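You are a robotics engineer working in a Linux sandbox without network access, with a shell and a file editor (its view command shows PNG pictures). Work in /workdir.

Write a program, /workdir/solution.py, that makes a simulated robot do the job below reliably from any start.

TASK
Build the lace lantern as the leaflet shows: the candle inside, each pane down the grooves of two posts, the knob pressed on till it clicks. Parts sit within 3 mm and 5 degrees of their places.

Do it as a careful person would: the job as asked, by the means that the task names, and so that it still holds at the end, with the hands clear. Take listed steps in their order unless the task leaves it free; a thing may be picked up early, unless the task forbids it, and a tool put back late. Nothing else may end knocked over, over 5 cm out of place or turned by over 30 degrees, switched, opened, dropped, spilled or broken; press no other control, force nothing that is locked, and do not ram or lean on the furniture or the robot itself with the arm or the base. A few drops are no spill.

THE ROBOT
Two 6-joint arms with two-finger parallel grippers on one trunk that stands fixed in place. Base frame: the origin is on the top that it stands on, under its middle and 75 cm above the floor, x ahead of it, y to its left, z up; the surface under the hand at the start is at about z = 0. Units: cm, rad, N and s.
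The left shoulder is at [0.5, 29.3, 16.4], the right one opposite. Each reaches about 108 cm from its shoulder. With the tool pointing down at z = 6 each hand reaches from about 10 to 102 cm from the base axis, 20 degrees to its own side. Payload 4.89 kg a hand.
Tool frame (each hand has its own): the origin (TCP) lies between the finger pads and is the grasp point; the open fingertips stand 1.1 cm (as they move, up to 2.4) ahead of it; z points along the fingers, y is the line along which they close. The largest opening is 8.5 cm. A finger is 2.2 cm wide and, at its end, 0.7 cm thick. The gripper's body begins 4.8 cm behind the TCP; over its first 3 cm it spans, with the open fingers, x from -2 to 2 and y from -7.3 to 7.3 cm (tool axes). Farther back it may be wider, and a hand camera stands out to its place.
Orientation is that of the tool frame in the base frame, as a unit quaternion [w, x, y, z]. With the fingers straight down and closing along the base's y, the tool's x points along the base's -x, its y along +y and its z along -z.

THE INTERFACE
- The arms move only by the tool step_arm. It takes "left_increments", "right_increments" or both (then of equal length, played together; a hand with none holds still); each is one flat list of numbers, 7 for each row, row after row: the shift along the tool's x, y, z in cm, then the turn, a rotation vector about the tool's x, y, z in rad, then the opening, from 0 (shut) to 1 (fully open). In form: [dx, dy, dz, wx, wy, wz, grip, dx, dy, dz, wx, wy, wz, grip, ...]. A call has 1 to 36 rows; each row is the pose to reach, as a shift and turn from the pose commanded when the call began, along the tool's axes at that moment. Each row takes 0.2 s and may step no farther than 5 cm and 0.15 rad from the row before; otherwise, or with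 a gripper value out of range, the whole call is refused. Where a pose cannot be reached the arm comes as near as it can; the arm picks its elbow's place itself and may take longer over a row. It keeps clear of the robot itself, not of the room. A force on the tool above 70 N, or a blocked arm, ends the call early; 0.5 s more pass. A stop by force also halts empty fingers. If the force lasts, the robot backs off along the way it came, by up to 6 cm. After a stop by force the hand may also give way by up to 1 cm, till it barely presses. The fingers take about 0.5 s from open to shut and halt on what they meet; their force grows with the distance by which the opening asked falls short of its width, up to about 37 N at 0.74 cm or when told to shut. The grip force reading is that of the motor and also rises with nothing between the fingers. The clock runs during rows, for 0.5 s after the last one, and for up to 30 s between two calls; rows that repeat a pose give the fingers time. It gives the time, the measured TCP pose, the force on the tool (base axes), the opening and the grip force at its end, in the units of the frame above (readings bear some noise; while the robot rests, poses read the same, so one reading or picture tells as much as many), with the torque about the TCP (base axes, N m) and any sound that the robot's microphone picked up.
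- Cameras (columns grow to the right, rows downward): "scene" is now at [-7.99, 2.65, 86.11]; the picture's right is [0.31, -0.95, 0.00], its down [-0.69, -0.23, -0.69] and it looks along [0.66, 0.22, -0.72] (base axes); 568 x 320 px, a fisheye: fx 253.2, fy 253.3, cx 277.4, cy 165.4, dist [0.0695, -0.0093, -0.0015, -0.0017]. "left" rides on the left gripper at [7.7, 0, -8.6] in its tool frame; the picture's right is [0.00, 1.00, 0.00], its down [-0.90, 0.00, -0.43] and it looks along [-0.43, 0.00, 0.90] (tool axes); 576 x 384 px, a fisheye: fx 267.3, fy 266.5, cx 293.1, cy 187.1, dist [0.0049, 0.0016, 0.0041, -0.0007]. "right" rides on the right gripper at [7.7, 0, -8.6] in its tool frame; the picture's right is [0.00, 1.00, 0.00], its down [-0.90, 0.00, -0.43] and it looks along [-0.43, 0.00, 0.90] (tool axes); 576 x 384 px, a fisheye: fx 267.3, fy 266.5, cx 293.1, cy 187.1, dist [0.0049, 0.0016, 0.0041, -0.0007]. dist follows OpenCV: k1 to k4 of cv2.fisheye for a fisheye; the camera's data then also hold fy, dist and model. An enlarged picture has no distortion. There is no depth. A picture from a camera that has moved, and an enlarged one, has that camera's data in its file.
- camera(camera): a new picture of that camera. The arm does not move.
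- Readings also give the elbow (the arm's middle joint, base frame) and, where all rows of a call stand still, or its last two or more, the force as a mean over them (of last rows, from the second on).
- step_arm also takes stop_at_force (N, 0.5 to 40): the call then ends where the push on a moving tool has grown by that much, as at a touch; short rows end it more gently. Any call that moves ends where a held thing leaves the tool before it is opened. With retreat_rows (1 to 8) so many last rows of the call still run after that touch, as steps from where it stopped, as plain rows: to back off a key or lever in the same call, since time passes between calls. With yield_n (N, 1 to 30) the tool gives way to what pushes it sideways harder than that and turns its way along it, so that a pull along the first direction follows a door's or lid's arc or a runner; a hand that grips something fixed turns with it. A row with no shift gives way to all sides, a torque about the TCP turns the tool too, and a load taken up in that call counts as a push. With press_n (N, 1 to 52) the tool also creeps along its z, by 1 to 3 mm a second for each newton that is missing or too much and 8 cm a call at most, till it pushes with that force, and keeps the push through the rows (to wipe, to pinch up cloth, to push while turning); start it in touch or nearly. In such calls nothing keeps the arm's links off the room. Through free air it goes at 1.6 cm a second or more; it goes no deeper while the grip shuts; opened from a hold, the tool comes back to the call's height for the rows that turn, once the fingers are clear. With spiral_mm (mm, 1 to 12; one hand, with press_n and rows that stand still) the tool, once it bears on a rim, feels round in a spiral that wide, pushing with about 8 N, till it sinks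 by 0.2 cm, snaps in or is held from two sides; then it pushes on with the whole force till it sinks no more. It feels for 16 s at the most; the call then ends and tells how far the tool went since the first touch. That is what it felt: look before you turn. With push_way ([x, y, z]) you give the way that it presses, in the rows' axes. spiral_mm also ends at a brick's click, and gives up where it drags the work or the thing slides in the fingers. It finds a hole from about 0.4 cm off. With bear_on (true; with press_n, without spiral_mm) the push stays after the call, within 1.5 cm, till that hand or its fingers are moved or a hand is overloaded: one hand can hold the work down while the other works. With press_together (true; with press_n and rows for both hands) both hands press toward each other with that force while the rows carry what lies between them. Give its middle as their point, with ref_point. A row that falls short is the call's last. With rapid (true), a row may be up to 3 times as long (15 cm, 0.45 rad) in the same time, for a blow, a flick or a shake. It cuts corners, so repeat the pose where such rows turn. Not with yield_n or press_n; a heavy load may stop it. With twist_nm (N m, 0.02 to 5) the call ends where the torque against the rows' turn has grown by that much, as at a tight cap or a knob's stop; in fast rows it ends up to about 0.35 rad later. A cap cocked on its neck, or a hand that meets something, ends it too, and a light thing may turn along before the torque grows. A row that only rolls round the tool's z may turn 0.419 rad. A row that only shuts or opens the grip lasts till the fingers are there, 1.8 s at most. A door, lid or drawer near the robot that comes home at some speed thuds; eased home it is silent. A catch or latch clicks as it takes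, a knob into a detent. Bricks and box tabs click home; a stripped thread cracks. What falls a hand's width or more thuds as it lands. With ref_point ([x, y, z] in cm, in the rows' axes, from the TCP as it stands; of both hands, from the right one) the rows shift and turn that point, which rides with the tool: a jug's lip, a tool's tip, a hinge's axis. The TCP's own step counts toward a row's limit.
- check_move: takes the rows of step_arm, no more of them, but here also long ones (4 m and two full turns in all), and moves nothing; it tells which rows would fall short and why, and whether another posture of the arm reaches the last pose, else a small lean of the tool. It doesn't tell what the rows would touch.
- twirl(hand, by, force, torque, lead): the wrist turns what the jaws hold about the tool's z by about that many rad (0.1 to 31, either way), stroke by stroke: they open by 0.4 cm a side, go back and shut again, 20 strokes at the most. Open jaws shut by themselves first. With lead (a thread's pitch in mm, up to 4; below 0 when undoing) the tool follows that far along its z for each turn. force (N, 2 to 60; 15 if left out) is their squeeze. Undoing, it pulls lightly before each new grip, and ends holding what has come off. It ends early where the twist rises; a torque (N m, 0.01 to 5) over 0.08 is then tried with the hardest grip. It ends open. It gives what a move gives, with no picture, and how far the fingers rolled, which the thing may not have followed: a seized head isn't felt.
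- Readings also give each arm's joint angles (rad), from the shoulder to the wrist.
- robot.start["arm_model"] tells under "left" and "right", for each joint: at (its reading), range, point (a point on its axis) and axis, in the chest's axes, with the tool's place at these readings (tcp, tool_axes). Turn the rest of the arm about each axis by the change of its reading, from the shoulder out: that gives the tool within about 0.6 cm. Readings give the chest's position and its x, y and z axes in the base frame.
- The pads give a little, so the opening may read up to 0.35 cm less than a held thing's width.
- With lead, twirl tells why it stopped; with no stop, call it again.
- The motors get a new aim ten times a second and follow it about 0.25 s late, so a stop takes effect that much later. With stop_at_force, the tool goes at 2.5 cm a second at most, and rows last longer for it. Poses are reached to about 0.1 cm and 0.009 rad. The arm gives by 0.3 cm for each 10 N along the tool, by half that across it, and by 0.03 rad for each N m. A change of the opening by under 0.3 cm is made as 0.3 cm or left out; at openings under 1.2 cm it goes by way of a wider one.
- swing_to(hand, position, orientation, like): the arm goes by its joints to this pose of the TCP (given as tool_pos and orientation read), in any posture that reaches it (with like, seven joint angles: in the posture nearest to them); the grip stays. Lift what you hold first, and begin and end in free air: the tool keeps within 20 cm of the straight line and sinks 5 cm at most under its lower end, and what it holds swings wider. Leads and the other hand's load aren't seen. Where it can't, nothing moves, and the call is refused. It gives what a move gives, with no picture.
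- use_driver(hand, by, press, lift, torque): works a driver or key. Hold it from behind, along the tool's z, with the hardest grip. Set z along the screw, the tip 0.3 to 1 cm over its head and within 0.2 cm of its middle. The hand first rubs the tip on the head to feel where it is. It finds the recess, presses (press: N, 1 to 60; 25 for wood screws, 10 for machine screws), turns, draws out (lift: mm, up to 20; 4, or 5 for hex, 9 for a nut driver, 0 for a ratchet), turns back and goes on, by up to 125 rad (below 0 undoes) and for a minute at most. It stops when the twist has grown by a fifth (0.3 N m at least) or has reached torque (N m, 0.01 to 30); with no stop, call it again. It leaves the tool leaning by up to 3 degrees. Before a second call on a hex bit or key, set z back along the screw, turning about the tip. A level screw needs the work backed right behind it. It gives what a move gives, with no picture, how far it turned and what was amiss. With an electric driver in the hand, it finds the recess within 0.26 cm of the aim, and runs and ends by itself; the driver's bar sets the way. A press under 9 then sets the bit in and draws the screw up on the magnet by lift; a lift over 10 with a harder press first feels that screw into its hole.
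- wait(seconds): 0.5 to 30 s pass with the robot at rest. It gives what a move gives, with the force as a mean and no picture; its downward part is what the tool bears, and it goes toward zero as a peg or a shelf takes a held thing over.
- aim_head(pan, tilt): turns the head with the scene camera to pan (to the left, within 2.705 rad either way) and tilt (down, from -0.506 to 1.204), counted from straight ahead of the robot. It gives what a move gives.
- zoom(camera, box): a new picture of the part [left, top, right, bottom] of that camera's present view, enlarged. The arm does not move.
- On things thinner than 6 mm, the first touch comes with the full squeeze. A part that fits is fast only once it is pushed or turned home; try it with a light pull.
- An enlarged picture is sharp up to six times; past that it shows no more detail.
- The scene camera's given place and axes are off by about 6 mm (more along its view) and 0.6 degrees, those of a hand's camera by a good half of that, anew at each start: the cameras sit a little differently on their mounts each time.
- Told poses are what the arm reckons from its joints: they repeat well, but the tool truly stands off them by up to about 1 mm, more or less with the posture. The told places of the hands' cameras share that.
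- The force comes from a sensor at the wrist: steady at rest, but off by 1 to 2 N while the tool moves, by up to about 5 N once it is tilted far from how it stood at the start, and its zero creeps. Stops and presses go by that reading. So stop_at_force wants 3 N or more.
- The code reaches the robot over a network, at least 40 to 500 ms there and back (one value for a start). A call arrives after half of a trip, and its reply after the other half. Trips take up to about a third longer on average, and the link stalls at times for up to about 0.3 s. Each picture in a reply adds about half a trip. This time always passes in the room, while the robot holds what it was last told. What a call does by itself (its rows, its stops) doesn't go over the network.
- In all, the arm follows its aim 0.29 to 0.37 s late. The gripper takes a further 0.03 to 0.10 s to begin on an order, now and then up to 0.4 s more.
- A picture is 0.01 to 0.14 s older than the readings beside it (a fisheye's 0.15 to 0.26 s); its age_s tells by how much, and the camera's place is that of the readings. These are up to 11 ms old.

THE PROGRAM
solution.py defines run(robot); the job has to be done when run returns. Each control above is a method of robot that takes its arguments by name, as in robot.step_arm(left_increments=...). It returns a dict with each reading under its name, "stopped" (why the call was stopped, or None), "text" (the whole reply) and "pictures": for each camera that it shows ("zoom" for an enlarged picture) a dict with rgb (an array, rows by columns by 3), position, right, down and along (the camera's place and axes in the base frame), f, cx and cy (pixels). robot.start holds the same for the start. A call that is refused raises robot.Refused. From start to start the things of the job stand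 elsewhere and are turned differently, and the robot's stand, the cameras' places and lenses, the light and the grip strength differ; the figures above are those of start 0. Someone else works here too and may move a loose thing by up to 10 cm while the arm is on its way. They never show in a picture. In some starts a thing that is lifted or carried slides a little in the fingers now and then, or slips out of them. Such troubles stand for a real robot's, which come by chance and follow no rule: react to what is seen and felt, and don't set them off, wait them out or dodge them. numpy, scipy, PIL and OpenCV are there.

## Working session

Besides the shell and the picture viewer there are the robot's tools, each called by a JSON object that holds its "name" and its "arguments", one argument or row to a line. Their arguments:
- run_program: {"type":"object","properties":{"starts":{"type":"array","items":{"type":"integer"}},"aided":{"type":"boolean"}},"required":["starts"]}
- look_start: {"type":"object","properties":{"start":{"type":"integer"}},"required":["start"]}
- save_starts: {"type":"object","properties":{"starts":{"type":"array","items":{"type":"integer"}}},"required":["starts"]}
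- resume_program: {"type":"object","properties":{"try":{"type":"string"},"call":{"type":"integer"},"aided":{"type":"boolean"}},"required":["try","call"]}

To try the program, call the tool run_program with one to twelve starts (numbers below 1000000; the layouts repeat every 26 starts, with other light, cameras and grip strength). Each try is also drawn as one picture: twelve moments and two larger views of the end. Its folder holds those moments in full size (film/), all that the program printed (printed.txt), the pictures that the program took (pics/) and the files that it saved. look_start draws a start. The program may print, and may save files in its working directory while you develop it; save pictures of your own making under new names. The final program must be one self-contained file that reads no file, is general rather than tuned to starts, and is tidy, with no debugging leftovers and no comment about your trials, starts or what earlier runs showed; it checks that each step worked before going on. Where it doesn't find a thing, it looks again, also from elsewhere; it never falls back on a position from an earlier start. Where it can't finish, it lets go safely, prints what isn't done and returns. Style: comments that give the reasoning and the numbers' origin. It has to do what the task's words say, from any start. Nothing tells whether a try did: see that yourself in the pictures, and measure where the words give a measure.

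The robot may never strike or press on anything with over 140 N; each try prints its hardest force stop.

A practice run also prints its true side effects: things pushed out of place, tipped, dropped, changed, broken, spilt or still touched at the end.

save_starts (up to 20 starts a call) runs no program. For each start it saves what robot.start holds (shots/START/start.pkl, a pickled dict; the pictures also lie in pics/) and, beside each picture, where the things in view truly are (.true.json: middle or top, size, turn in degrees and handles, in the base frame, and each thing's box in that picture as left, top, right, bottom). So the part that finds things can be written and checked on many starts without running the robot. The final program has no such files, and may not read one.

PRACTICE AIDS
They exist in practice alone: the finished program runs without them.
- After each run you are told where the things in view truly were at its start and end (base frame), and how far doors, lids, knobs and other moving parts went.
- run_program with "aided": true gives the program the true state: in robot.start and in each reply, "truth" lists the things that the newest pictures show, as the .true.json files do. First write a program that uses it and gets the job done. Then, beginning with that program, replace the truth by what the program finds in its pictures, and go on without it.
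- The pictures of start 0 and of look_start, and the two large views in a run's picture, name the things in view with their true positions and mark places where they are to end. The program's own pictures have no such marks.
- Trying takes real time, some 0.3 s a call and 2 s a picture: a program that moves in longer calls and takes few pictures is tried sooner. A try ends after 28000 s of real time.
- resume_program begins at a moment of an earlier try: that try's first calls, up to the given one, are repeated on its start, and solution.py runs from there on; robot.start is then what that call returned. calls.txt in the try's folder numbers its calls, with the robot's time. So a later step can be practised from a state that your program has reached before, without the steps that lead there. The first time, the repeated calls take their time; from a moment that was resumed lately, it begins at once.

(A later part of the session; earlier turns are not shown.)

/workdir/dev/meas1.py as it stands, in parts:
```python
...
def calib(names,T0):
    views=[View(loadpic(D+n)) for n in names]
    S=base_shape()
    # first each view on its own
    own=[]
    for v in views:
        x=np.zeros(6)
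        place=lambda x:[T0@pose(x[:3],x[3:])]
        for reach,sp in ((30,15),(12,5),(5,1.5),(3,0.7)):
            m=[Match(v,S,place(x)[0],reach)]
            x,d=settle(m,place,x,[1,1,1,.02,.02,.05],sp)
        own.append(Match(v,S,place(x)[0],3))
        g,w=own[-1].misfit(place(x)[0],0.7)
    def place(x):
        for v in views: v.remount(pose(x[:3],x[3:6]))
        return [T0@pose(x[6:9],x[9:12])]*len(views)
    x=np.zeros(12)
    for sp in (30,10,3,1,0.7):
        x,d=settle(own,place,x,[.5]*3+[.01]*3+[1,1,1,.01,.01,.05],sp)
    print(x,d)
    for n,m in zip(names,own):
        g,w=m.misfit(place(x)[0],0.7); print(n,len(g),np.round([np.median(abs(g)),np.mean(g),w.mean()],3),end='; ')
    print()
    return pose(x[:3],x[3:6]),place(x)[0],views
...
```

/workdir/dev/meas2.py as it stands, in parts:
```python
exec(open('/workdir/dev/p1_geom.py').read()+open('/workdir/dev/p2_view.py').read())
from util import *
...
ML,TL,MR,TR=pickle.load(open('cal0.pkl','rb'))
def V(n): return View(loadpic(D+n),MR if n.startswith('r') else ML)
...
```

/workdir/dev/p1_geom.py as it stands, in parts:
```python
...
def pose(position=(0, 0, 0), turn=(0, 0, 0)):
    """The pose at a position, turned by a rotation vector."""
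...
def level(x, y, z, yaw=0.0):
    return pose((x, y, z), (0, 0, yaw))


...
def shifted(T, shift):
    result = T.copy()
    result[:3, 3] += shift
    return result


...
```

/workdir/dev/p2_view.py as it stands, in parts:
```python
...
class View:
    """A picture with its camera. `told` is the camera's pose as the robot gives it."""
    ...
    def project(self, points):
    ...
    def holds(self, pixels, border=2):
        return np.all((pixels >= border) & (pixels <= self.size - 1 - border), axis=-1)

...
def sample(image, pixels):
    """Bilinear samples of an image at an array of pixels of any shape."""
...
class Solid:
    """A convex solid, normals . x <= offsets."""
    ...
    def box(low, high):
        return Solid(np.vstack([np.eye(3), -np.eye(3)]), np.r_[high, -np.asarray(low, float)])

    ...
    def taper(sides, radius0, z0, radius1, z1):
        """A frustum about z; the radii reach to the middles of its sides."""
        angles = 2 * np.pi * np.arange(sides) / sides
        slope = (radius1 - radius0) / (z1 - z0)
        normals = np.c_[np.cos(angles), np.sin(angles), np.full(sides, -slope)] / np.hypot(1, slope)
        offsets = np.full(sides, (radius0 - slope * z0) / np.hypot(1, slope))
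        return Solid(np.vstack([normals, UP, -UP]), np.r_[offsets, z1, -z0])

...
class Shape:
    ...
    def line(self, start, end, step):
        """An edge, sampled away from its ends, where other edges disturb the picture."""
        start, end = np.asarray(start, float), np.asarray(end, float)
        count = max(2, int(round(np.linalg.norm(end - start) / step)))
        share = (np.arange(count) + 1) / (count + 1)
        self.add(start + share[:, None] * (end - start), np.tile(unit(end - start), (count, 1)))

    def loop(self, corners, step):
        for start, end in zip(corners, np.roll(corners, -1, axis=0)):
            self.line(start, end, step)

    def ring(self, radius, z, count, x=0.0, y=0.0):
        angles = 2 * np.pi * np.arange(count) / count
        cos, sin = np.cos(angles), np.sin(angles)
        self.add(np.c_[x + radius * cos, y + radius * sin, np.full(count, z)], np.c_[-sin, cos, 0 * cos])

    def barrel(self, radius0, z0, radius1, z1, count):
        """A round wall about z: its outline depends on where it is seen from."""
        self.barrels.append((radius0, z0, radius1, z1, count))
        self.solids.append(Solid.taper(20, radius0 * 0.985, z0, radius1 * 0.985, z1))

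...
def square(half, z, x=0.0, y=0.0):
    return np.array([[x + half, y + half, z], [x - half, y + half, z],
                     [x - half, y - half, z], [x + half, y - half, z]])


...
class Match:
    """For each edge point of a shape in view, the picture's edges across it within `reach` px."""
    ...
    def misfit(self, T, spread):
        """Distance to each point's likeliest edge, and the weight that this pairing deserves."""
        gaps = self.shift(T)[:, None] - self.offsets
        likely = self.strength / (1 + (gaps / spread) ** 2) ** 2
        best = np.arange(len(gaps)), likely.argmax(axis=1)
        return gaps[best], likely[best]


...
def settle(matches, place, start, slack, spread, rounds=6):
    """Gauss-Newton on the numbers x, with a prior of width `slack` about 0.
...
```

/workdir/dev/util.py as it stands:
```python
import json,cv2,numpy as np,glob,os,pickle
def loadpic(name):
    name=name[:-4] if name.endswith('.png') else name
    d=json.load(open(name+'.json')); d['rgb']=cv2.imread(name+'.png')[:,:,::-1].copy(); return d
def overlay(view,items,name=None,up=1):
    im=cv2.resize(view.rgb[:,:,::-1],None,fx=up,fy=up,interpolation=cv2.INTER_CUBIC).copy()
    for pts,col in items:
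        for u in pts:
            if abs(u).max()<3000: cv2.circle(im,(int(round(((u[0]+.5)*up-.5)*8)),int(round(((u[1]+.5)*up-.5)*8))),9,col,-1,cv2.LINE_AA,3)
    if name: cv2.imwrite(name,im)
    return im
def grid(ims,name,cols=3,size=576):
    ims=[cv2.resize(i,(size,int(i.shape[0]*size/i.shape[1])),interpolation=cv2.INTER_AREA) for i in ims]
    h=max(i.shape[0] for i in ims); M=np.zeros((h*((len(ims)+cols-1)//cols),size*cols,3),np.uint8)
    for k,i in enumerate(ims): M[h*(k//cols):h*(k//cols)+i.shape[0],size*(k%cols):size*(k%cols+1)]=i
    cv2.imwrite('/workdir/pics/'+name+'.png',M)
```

View /workdir/pics/a.png

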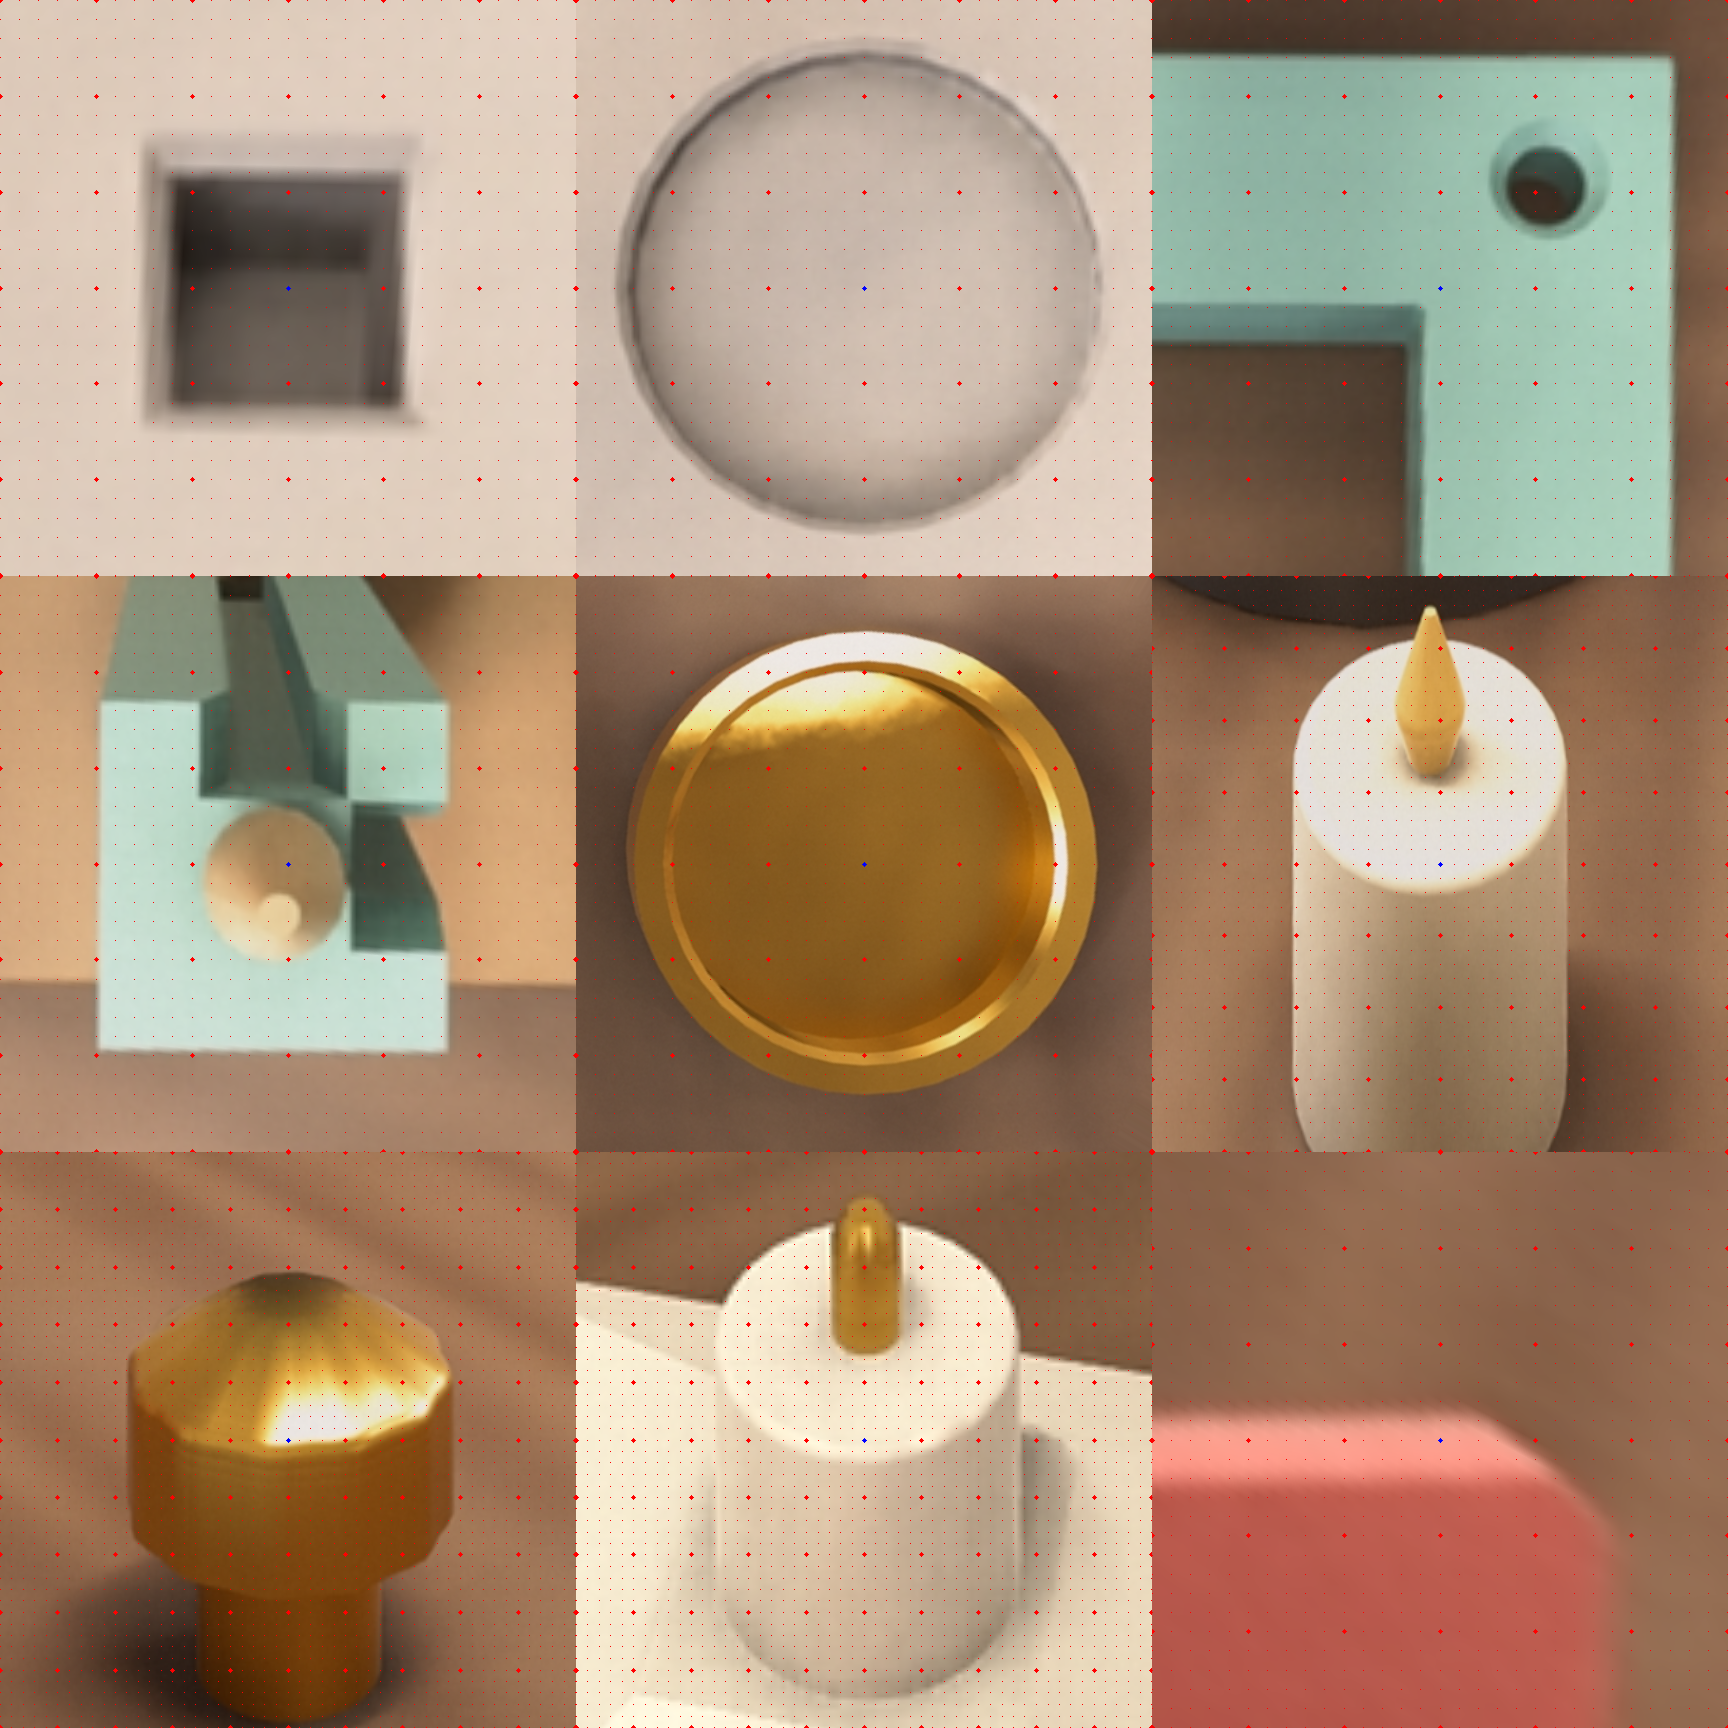

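```bash
cd /workdir/dev; cat > meas3.py <<'EOF'
from meas2 import *
from scipy.optimize import minimize
def fitdims(name,build,d0,T0,names,slack=(1,1,0,0,0,.1)):
    views=[V(n) for n in names]; keys=list(d0); d=np.array([d0[k] for k in keys]); x=np.zeros(6)
    for it in range(4):
        S=build(**dict(zip(keys,d)))
        place=lambda x:[T0@pose(x[:3],x[3:])]*len(views)
        for reach,sp in ((10,5),(5,2),(3,1)):
            ms=[Match(v,S,place(x)[0],reach) for v in views]
            x,_=settle(ms,place,x,slack,sp)
        T=place(x)[0]
        def cost(dd,sp):
            S=build(**dict(zip(keys,dd))); c=0
            for v in views:
                m=Match(v,S,T,2.5*sp); c-=m.misfit(T,sp)[1].mean()
            return c
        sp=[5,3,1.5,1.][it]
        for k in range(len(d)):
            c=[]; ds=np.linspace(-.03,.03,13)*sp
            for e in ds:
                dd=d.copy(); dd[k]+=e; c.append(cost(dd,sp))
            d[k]+=ds[np.argmin(c)]
    print(name,dict(zip(keys,np.round(d,3).tolist())),x,cost(d,1)/len(views))
    S=build(**dict(zip(keys,d)))
    return [overlay(v,[(Match(v,S,T,2).pixels,(0,0,255))]) for v in views]
def base(p,m,t,tz,r):
    s=Shape(); s.solids.append(Solid.box([-7.5,-7.5,0],[7.5,7.5,2.2])); s.loop(square(7.5,2.2),.5)
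    for c in square(p,2.2): s.loop(square(m,2.2,*c[:2]),.3)
    s.ring(r,2.2,30); return s
def base2(p,t,tz,r,rz):
    s=Shape(); s.loop(square(7.5,2.2),.5)
    for c in square(p,2.2): s.loop(square(t,tz,*c[:2]),.3)
    s.ring(r,rz,30); return s
def frame(h,w,p,m,z):
    s=Shape(); s.loop(square(h,z),.5); s.loop(square(w,z),.5)
    for c in square(p,z): s.ring(m,z,12,*c[:2])
    return s
def cup(r,m,z):
    s=Shape(); s.ring(r,z,40); s.ring(m,z,40); s.ring(r,0,40); s.barrel(r,0,r,z,6); return s
def knob(r,z0,z1,rt,z2,rs):
    s=Shape(); s.ring(r,z0,36); s.ring(r,z1,36); s.ring(rt,z2,12); s.ring(rs,0,24); s.barrel(r,z0,r,z1,6); s.barrel(r,z1,rt,z2,6); s.barrel(rs,0,rs,z0,6); return s
def candle(r,z):
    s=Shape(); s.ring(r,z,40); s.ring(r,0,40); s.barrel(r,0,r,z,10); return s
def roof(h,z0,z1,t,z2,r,z3,rp):
    s=Shape(); s.loop(square(h,z0),.5); s.loop(square(h,z1),.5); s.loop(square(t,z2),.3)
    for a,b in zip(square(h,z1),square(t,z2)): s.line(a,b,.5)
    s.solids+= [Solid.taper(4,h,z0,h,z1),Solid.taper(4,h,z1,t,z2)]
    s.ring(r,z3,36); s.ring(r,z2,24); s.barrel(r,z2,r,z3,8); s.barrel(rp,z3,rp,6.8,6); return s
def post(h,z,g,b,z0):
    s=Shape(); s.solids.append(Solid.box([-h,-h,z0],[h,h,z]))
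    s.loop(np.array([[-h,-h,z],[h,-h,z],[h,-g,z],[b,-g,z],[b,g,z],[h,g,z],[h,h,z],[g,h,z],[g,b,z],[-g,b,z],[-g,h,z],[-h,h,z]]),.12)
    for c in square(h,z0): s.line(c,c+[0,0,z-z0],.8)
    s.loop(square(h,z0),.3)
    return s
def pane(w,t,z,c):
    s=Shape(); s.solids.append(Solid.box([-w,-t,0.6],[w,t,z-c]))
    for y in (-t,t):
        s.line([-w+c,y,z],[w-c,y,z],.4)
        for k in (-1,1): s.line([k*w,y,3],[k*w,y,z-c],.6); s.line([k*w,y,z-c],[k*(w-c),y,z],.1)
    return s
R=np.radians; ims=[]
ims+=fitdims('base',base,dict(p=5.2,m=.75,t=.6,tz=2,r=2.57),TL,['base_16_30','base_32_-30','base_t1'])[2:]
ims+=fitdims('base2',base2,dict(p=5.2,t=.61,tz=2.0,r=2.44,rz=2.),TL,['base_16_30','base_32_-30','base_t1'])[2:]
ims+=fitdims('frame',frame,dict(h=6.5,w=3.8,p=5.2,m=.62,z=1.2),level(38.2,16.6,0,R(-79)),['frame1','frame2'])[1:]
ims+=fitdims('cup',cup,dict(r=2.4,m=2.1,z=1.7),level(21.5,34.7,0),['cup1','cup2'])[1:]
ims+=fitdims('knob',knob,dict(r=1.38,z0=1.4,z1=2.5,rt=.4,z2=3.1,rs=.8),level(20.9,-14.7,0),['knob1','knob2'])[1:]
ims+=fitdims('candle',candle,dict(r=1.9,z=4.4),level(12.3,28.4,0),['candle1'])
ims+=fitdims('roof',roof,dict(h=6,z0=.8,z1=1.1,t=1.6,z2=4,r=1.3,z3=6,rp=.3),level(49.1,-40.3,0,R(-32)),['rroof1','rroof2','rroof3'])[1:2]
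ims+=fitdims('post',post,dict(h=.9,z=14.2,g=.385,b=.4,z0=2.2),level(11.4,8.7,0,R(-55)),['posts0','posts1','posts2','posts4'])[2:3]
ims+=fitdims('pane',pane,dict(w=4.75,t=.15,z=12.5,c=.3),level(27.3,-31.8,0,R(-54)),['panes1','panes2'],(1,1,0,.02,.02,.1))[1:]
grid(ims,'a')
EOF
time python3 meas3.py
```

```text
base {'p': 5.185, 'm': 0.61, 't': 0.285, 'tz': 1.685, 'r': 2.468} [-0.003 -0.005  0.     0.     0.    -0.   ] -0.683266013141765
base2 {'p': 5.2, 't': 0.615, 'tz': 2.09, 'r': 2.492, 'rz': 2.085} [-0.     0.002  0.     0.     0.    -0.   ] -0.7931663335557805
frame {'h': 6.488, 'w': 3.895, 'p': 5.205, 'm': 0.62, 'z': 1.255} [-0.085 -0.076  0.     0.     0.    -0.004] -0.7378279380448352
cup {'r': 2.425, 'm': 2.115, 'z': 1.62} [ 0.03   0.001  0.     0.     0.    -0.019] -0.408662242224457
knob {'r': 1.38, 'z0': 1.46, 'z1': 2.62, 'rt': 0.465, 'z2': 3.292, 'rs': 0.798} [0.005 0.028 0.    0.    0.    0.   ] -0.25997960549074817
candle {'r': 1.908, 'z': 4.4} [-0.172  0.065  0.     0.     0.     0.   ] -0.5546018234515855
roof {'h': 6.115, 'z0': 0.818, 'z1': 1.24, 't': 1.63, 'z2': 4.08, 'r': 1.3, 'z3': 6.03, 'rp': 0.28} [0.067 0.134 0.    0.    0.    0.004] -0.35691623994643873
post {'h': 0.908, 'z': 14.232, 'g': 0.385, 'b': 0.41, 'z0': 2.178} [-0.08  -0.061  0.     0.     0.    -0.002] -0.5101652220586613
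pane {'w': 4.738, 't': 0.15, 'z': 12.59, 'c': 0.385} [-0.098 -0.049  0.    -0.004 -0.002 -0.007] -0.6703909483681152
real	0m5.378s
user	0m5.408s
sys	0m0.111s
```

View /workdir/pics/a.png

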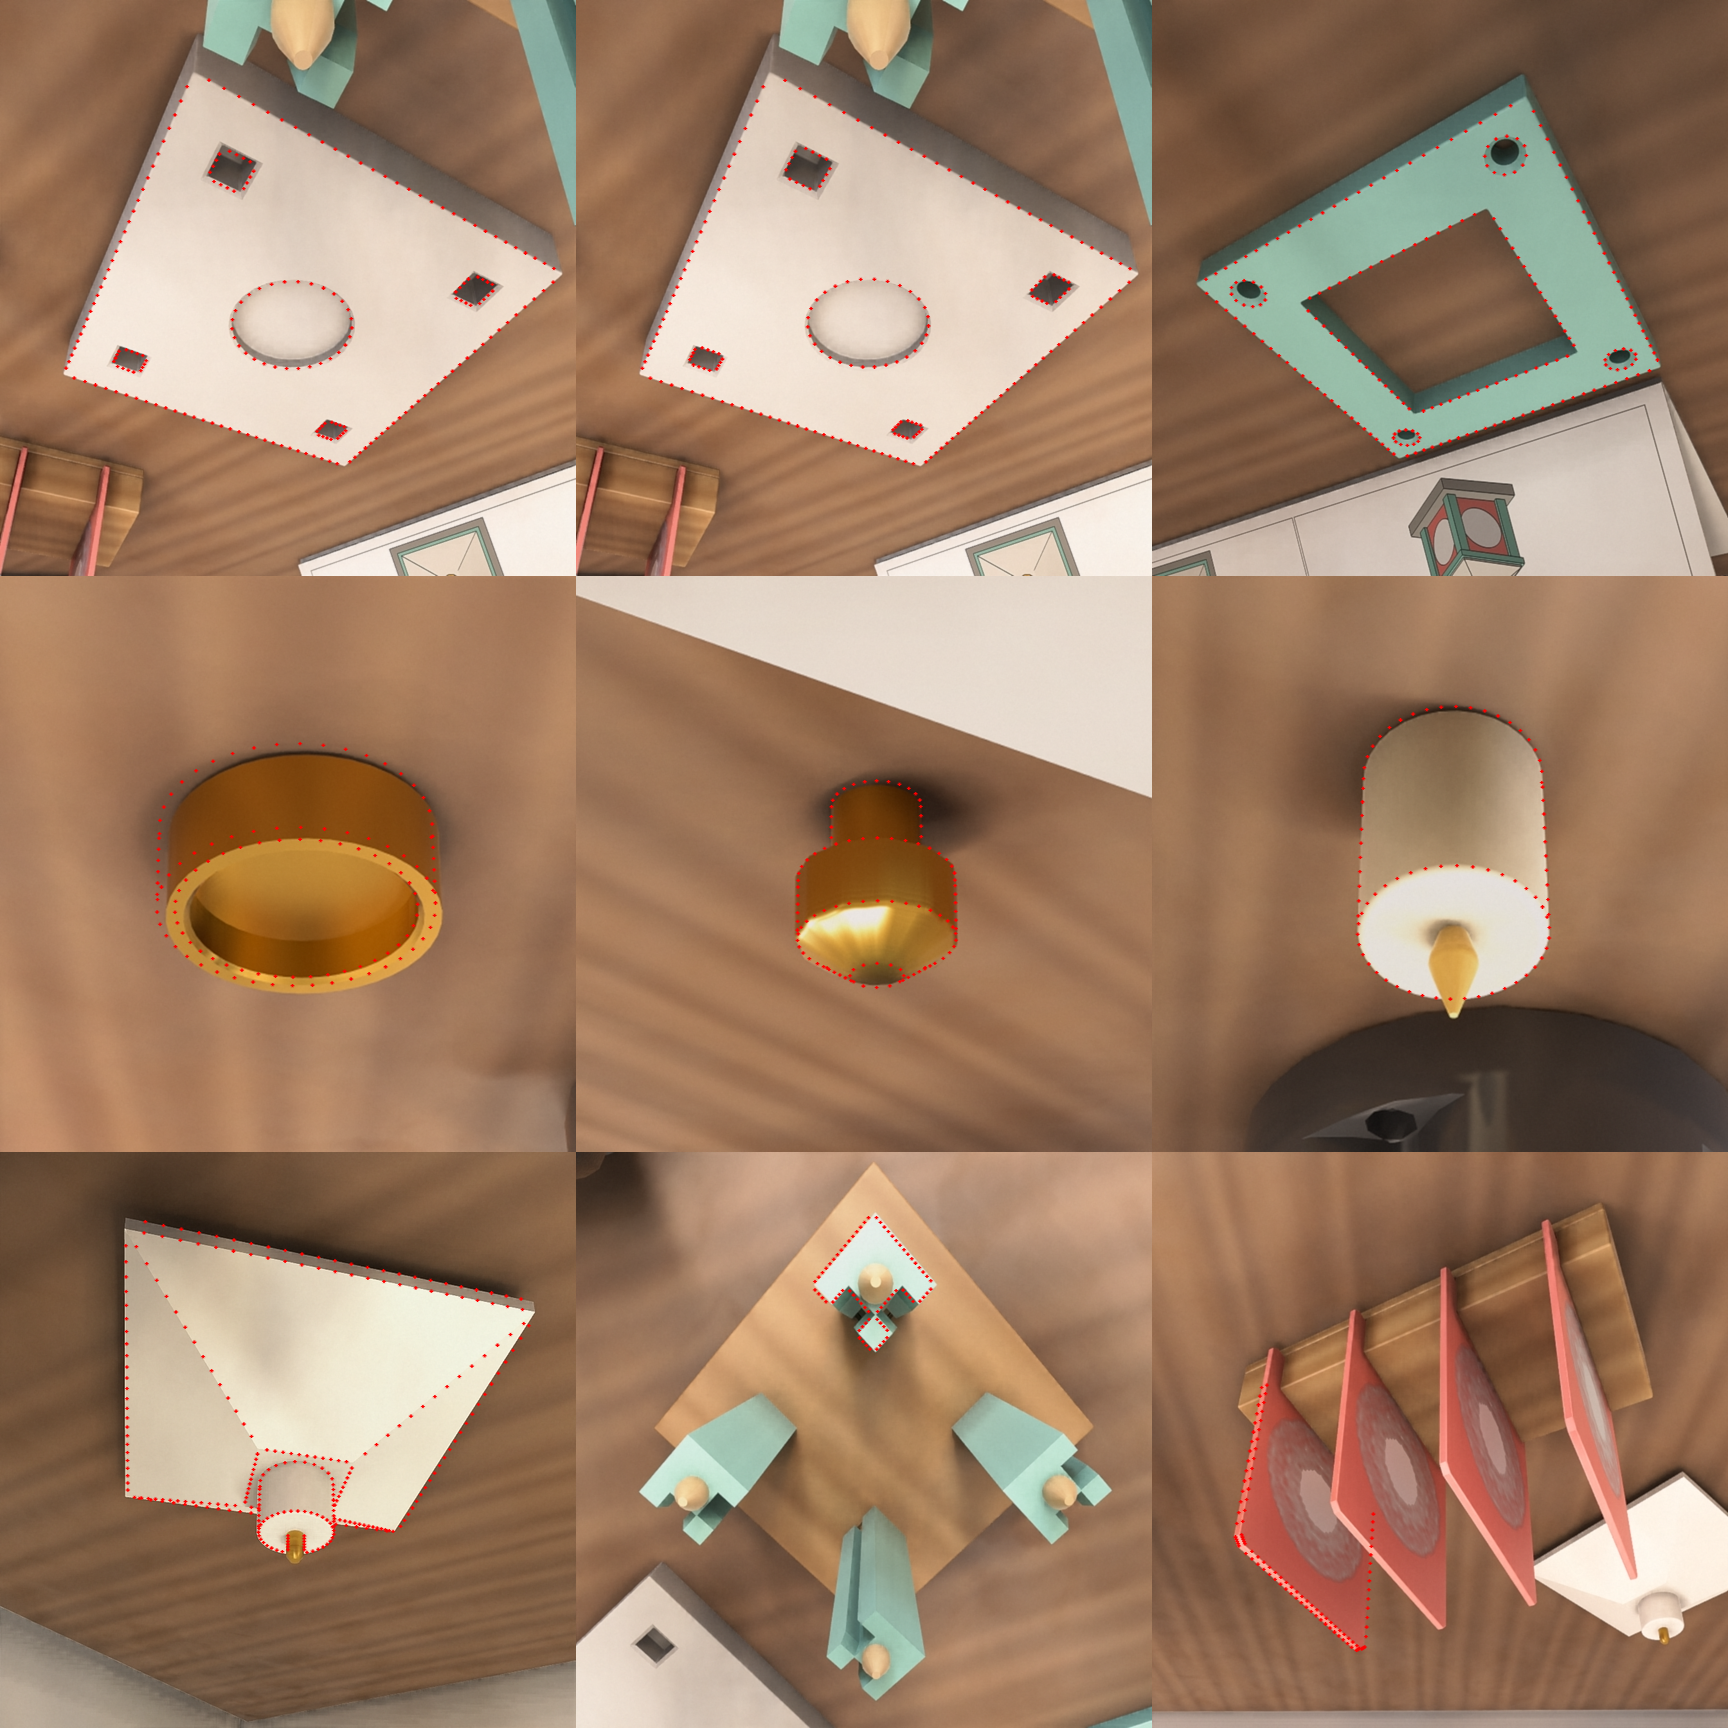

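```bash
cd /workdir/dev; sed -i 's/\[1,1,1,.01,.01,.05\],sp)/[1,1,.01,.01,.01,.05],sp)/; s/\[.5\]\*3+\[.01\]\*3/[.3]*3+[.004]*3/' meas1.py; python3 meas1.py | grep '^\['; python3 - <<'EOF'
import re
s=open('meas3.py').read()
s=s[:s.index('R=np.radians')]
s=s.replace("x=np.zeros(6)\n","x=np.zeros(6+3*len(views)); slack=list(slack)+[.1]*(3*len(views))\n")
s=s.replace("place=lambda x:[T0@pose(x[:3],x[3:])]*len(views)","place=lambda x:[shifted(T0@pose(x[:3],x[3:6]),x[6+3*i:9+3*i]) for i in range(len(views))]")
s=s.replace("[Match(v,S,place(x)[0],reach) for v in views]","[Match(v,S,T,reach) for v,T in zip(views,place(x))]").replace("T=place(x)[0]","Ts=place(x)").replace("for v in views:\n                m=","for v,T in zip(views,Ts):\n                m=").replace("(0,0,255))]) for v in views]","(0,0,255))]) for v,T in zip(views,Ts)]")
s=s.replace("range(4):\n        S","range(8):\n        S").replace("[5,3,1.5,1.][it]","[3,3,2,2,1.5,1,1,1.][it]")
s+='''
R=np.radians; ims=[]
ims+=fitdims('frame',frame,dict(h=6.5,w=3.9,p=5.2,m=.62,z=1.2),level(38.2,16.6,0,R(-79)),['frame1','frame2'])[1:]
ims+=fitdims('cup',cup,dict(r=2.4,m=2.1,z=1.7),level(21.5,34.7,0),['cup1','cup2'])[1:]
ims+=fitdims('knob',knob,dict(r=1.38,z0=1.4,z1=2.5,rt=.5,z2=3.1,rs=.8),level(20.9,-14.7,0),['knob1','knob2'])[1:]
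ims+=fitdims('roof',roof,dict(h=6,z0=1.,z1=1.3,t=1.6,z2=4,r=1.3,z3=6,rp=.3),level(49.1,-40.3,0,R(-32)),['rroof1','rroof2','rroof3'])
grid(ims,'a')
'''
open('meas4.py','w').write(s)
EOF
python3 meas4.py
```

```text
[-0.2375 -0.0329 -0.5192 -0.0021  0.003  -0.0003 -0.0504 -0.0831 -0.0003  0.004   0.0005  0.0027] [0.0406 0.0277 0.0102 0.001  0.0019 0.0036 0.0021 0.0021 0.01   0.0009 0.0009 0.004 ]
[-0.2027 -0.0144 -0.5099 -0.0016  0.001  -0.0006 -0.0411 -0.0708 -0.0004  0.0006  0.0014  0.0023] [0.0622 0.057  0.014  0.0014 0.002  0.0035 0.0023 0.0021 0.01   0.0012 0.0012 0.0038]
[-0.1722  0.0065 -0.5195 -0.0008  0.0006 -0.0023 -0.0548 -0.0789 -0.0003  0.002   0.0007  0.0037] [0.0333 0.0107 0.0107 0.0003 0.0017 0.0035 0.0026 0.0027 0.01   0.0012 0.0011 0.0039]
[-0.1133 -0.0185 -0.5018 -0.0016 -0.0021  0.0031 -0.0449 -0.0748 -0.0089  0.0011  0.0012 -0.0024] [0.0118 0.0067 0.0063 0.0002 0.0006 0.0012 0.0015 0.0014 0.0056 0.0006 0.0005 0.0013]
[-0.0356  0.2536 -0.0375 -0.0024 -0.0036 -0.0017 -0.0159  0.0293 -0.      0.002  -0.     -0.0004] [0.0375 0.0276 0.01   0.001  0.0019 0.0036 0.0019 0.0019 0.01   0.001  0.0008 0.004 ]
[-0.0835  0.2538 -0.0709 -0.0027 -0.0029 -0.0011 -0.0458  0.0583 -0.      0.0032  0.0014 -0.0006] [0.0611 0.0592 0.0149 0.0015 0.0021 0.0035 0.0021 0.0022 0.01   0.0013 0.0012 0.0039]
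[ 0.0192  0.264  -0.0484 -0.0021 -0.0048 -0.0047 -0.0305  0.0438  0.0001  0.001  -0.0015  0.0021] [0.0295 0.0076 0.0099 0.0002 0.0017 0.0035 0.0015 0.0016 0.01   0.0008 0.0007 0.0038]
frame {'h': 6.5, 'w': 3.9, 'p': 5.21, 'm': 0.62, 'z': 1.2} [-0.082 -0.074  0.     0.     0.    -0.004  0.005  0.013  0.019 -0.006 -0.013  0.049] -0.7840333253092893
cup {'r': 2.407, 'm': 2.1, 'z': 1.7} [-0.057  0.048  0.     0.     0.     0.02   0.063 -0.035  0.063 -0.064  0.036  0.042] -0.6435722136668897
knob {'r': 1.388, 'z0': 1.372, 'z1': 2.585, 'rt': 0.528, 'z2': 3.135, 'rs': 0.805} [ 0.014  0.023  0.     0.     0.     0.     0.005 -0.    -0.032 -0.005  0.001  0.094] -0.29306579913148
roof {'h': 6.0, 'z0': 0.89, 'z1': 1.29, 't': 1.595, 'z2': 4.085, 'r': 1.295, 'z3': 6.025, 'rp': 0.292} [-0.044  0.099  0.     0.     0.    -0.007  0.052  0.016  0.017 -0.006 -0.006  0.003 -0.046 -0.009  0.005] -0.6601421166071563
```

View /workdir/pics/a.png

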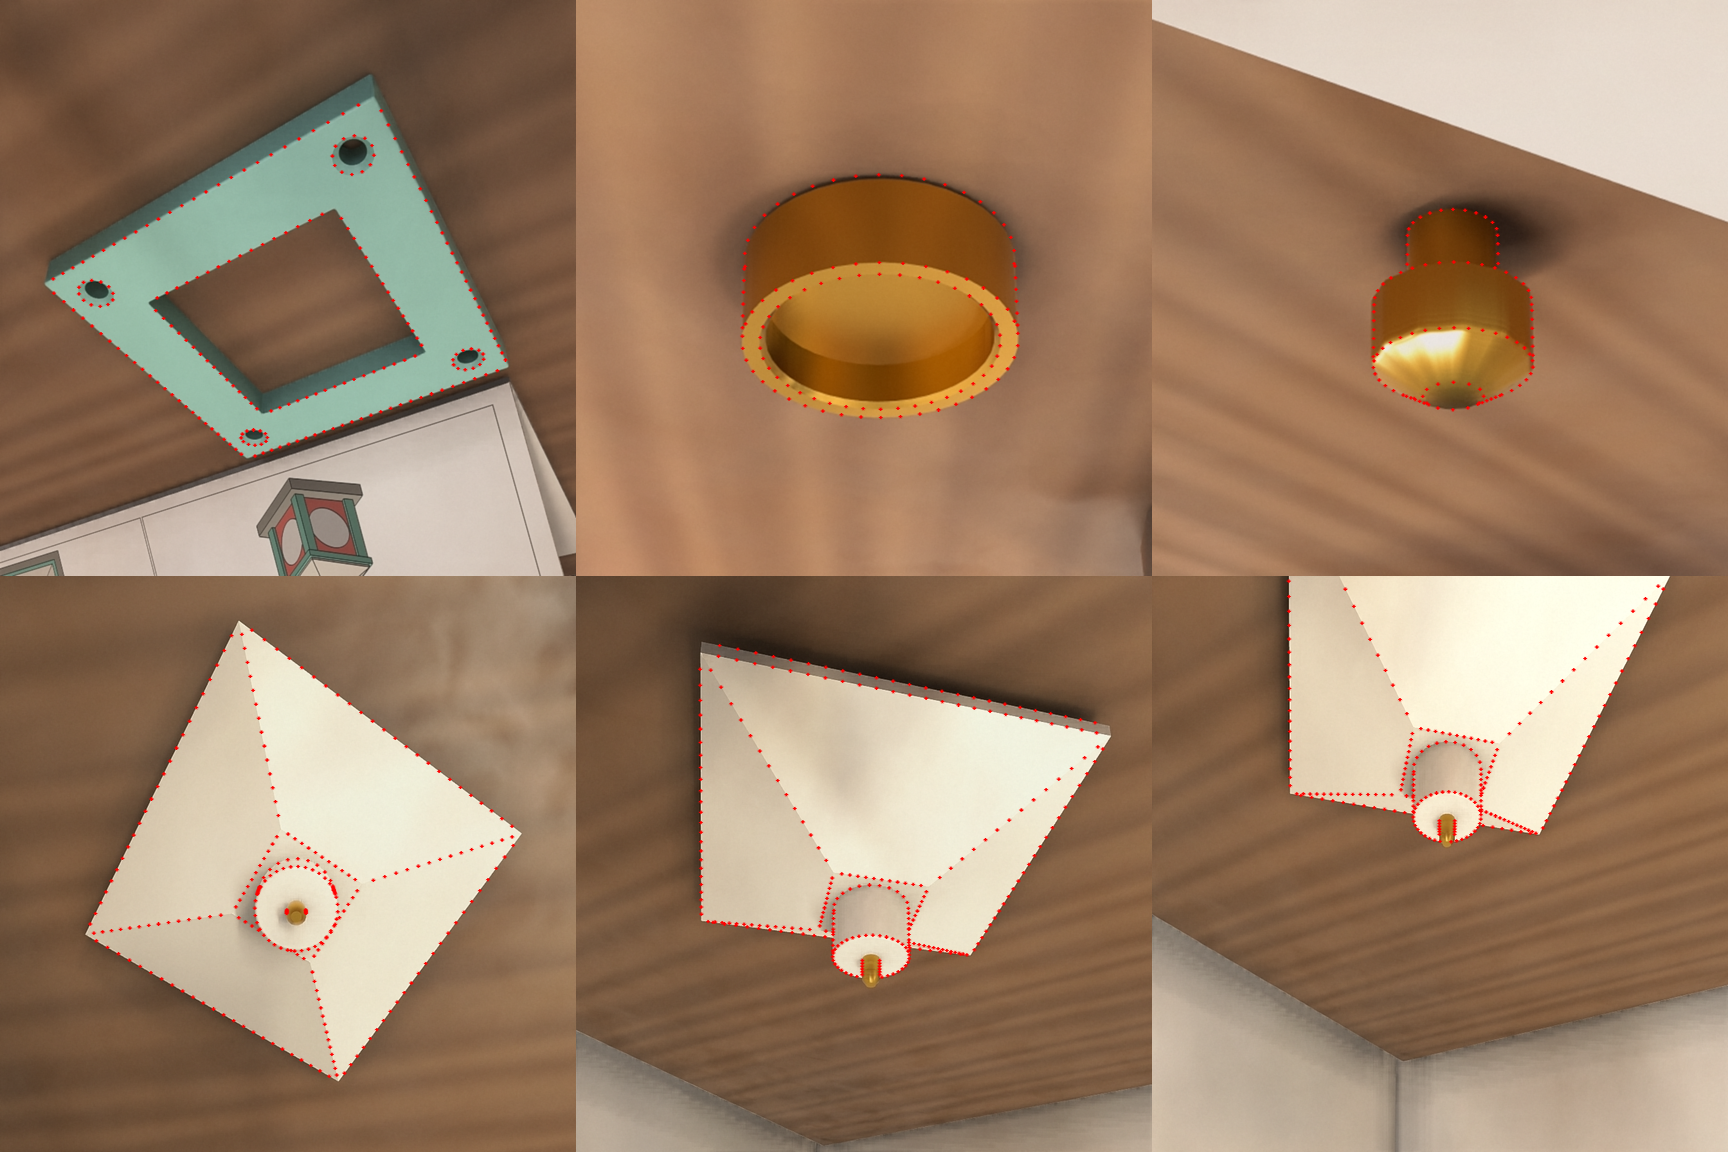

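```bash
cd /workdir/dev; cat > meas5.py <<'EOF'
exec(open('/workdir/dev/p1_geom.py').read()+open('/workdir/dev/p2_view.py').read())
from util import *
def top(v,z=0,sc=3):
    X,Y=np.meshgrid(np.arange(110,-30,-1/sc),np.arange(80,-100,-1/sc),indexing='ij')
    u=v.project(np.stack([X,Y,0*X+z],-1)); im=sample(v.rgb,u)[:,:,::-1].copy(); im[~v.holds(u)]=0
    return im
ims=[]
for s in [0,2,3,5,8,9,13,19,25]:
    im=top(View(loadpic(f'/workdir/shots/{s}/pics/000_scene')))
    for x in range(-20,110,10):
        for y in range(-90,80,10): cv2.circle(im,((80-y)*3,(110-x)*3),3 if x%50==0 and y%50==0 else 1,(0,0,255),-1)
    cv2.putText(im,str(s),(5,20),0,.7,(0,255,255),2); ims.append(im)
grid(ims,'a')
EOF
python3 meas5.py
```

```text
(no output)
```

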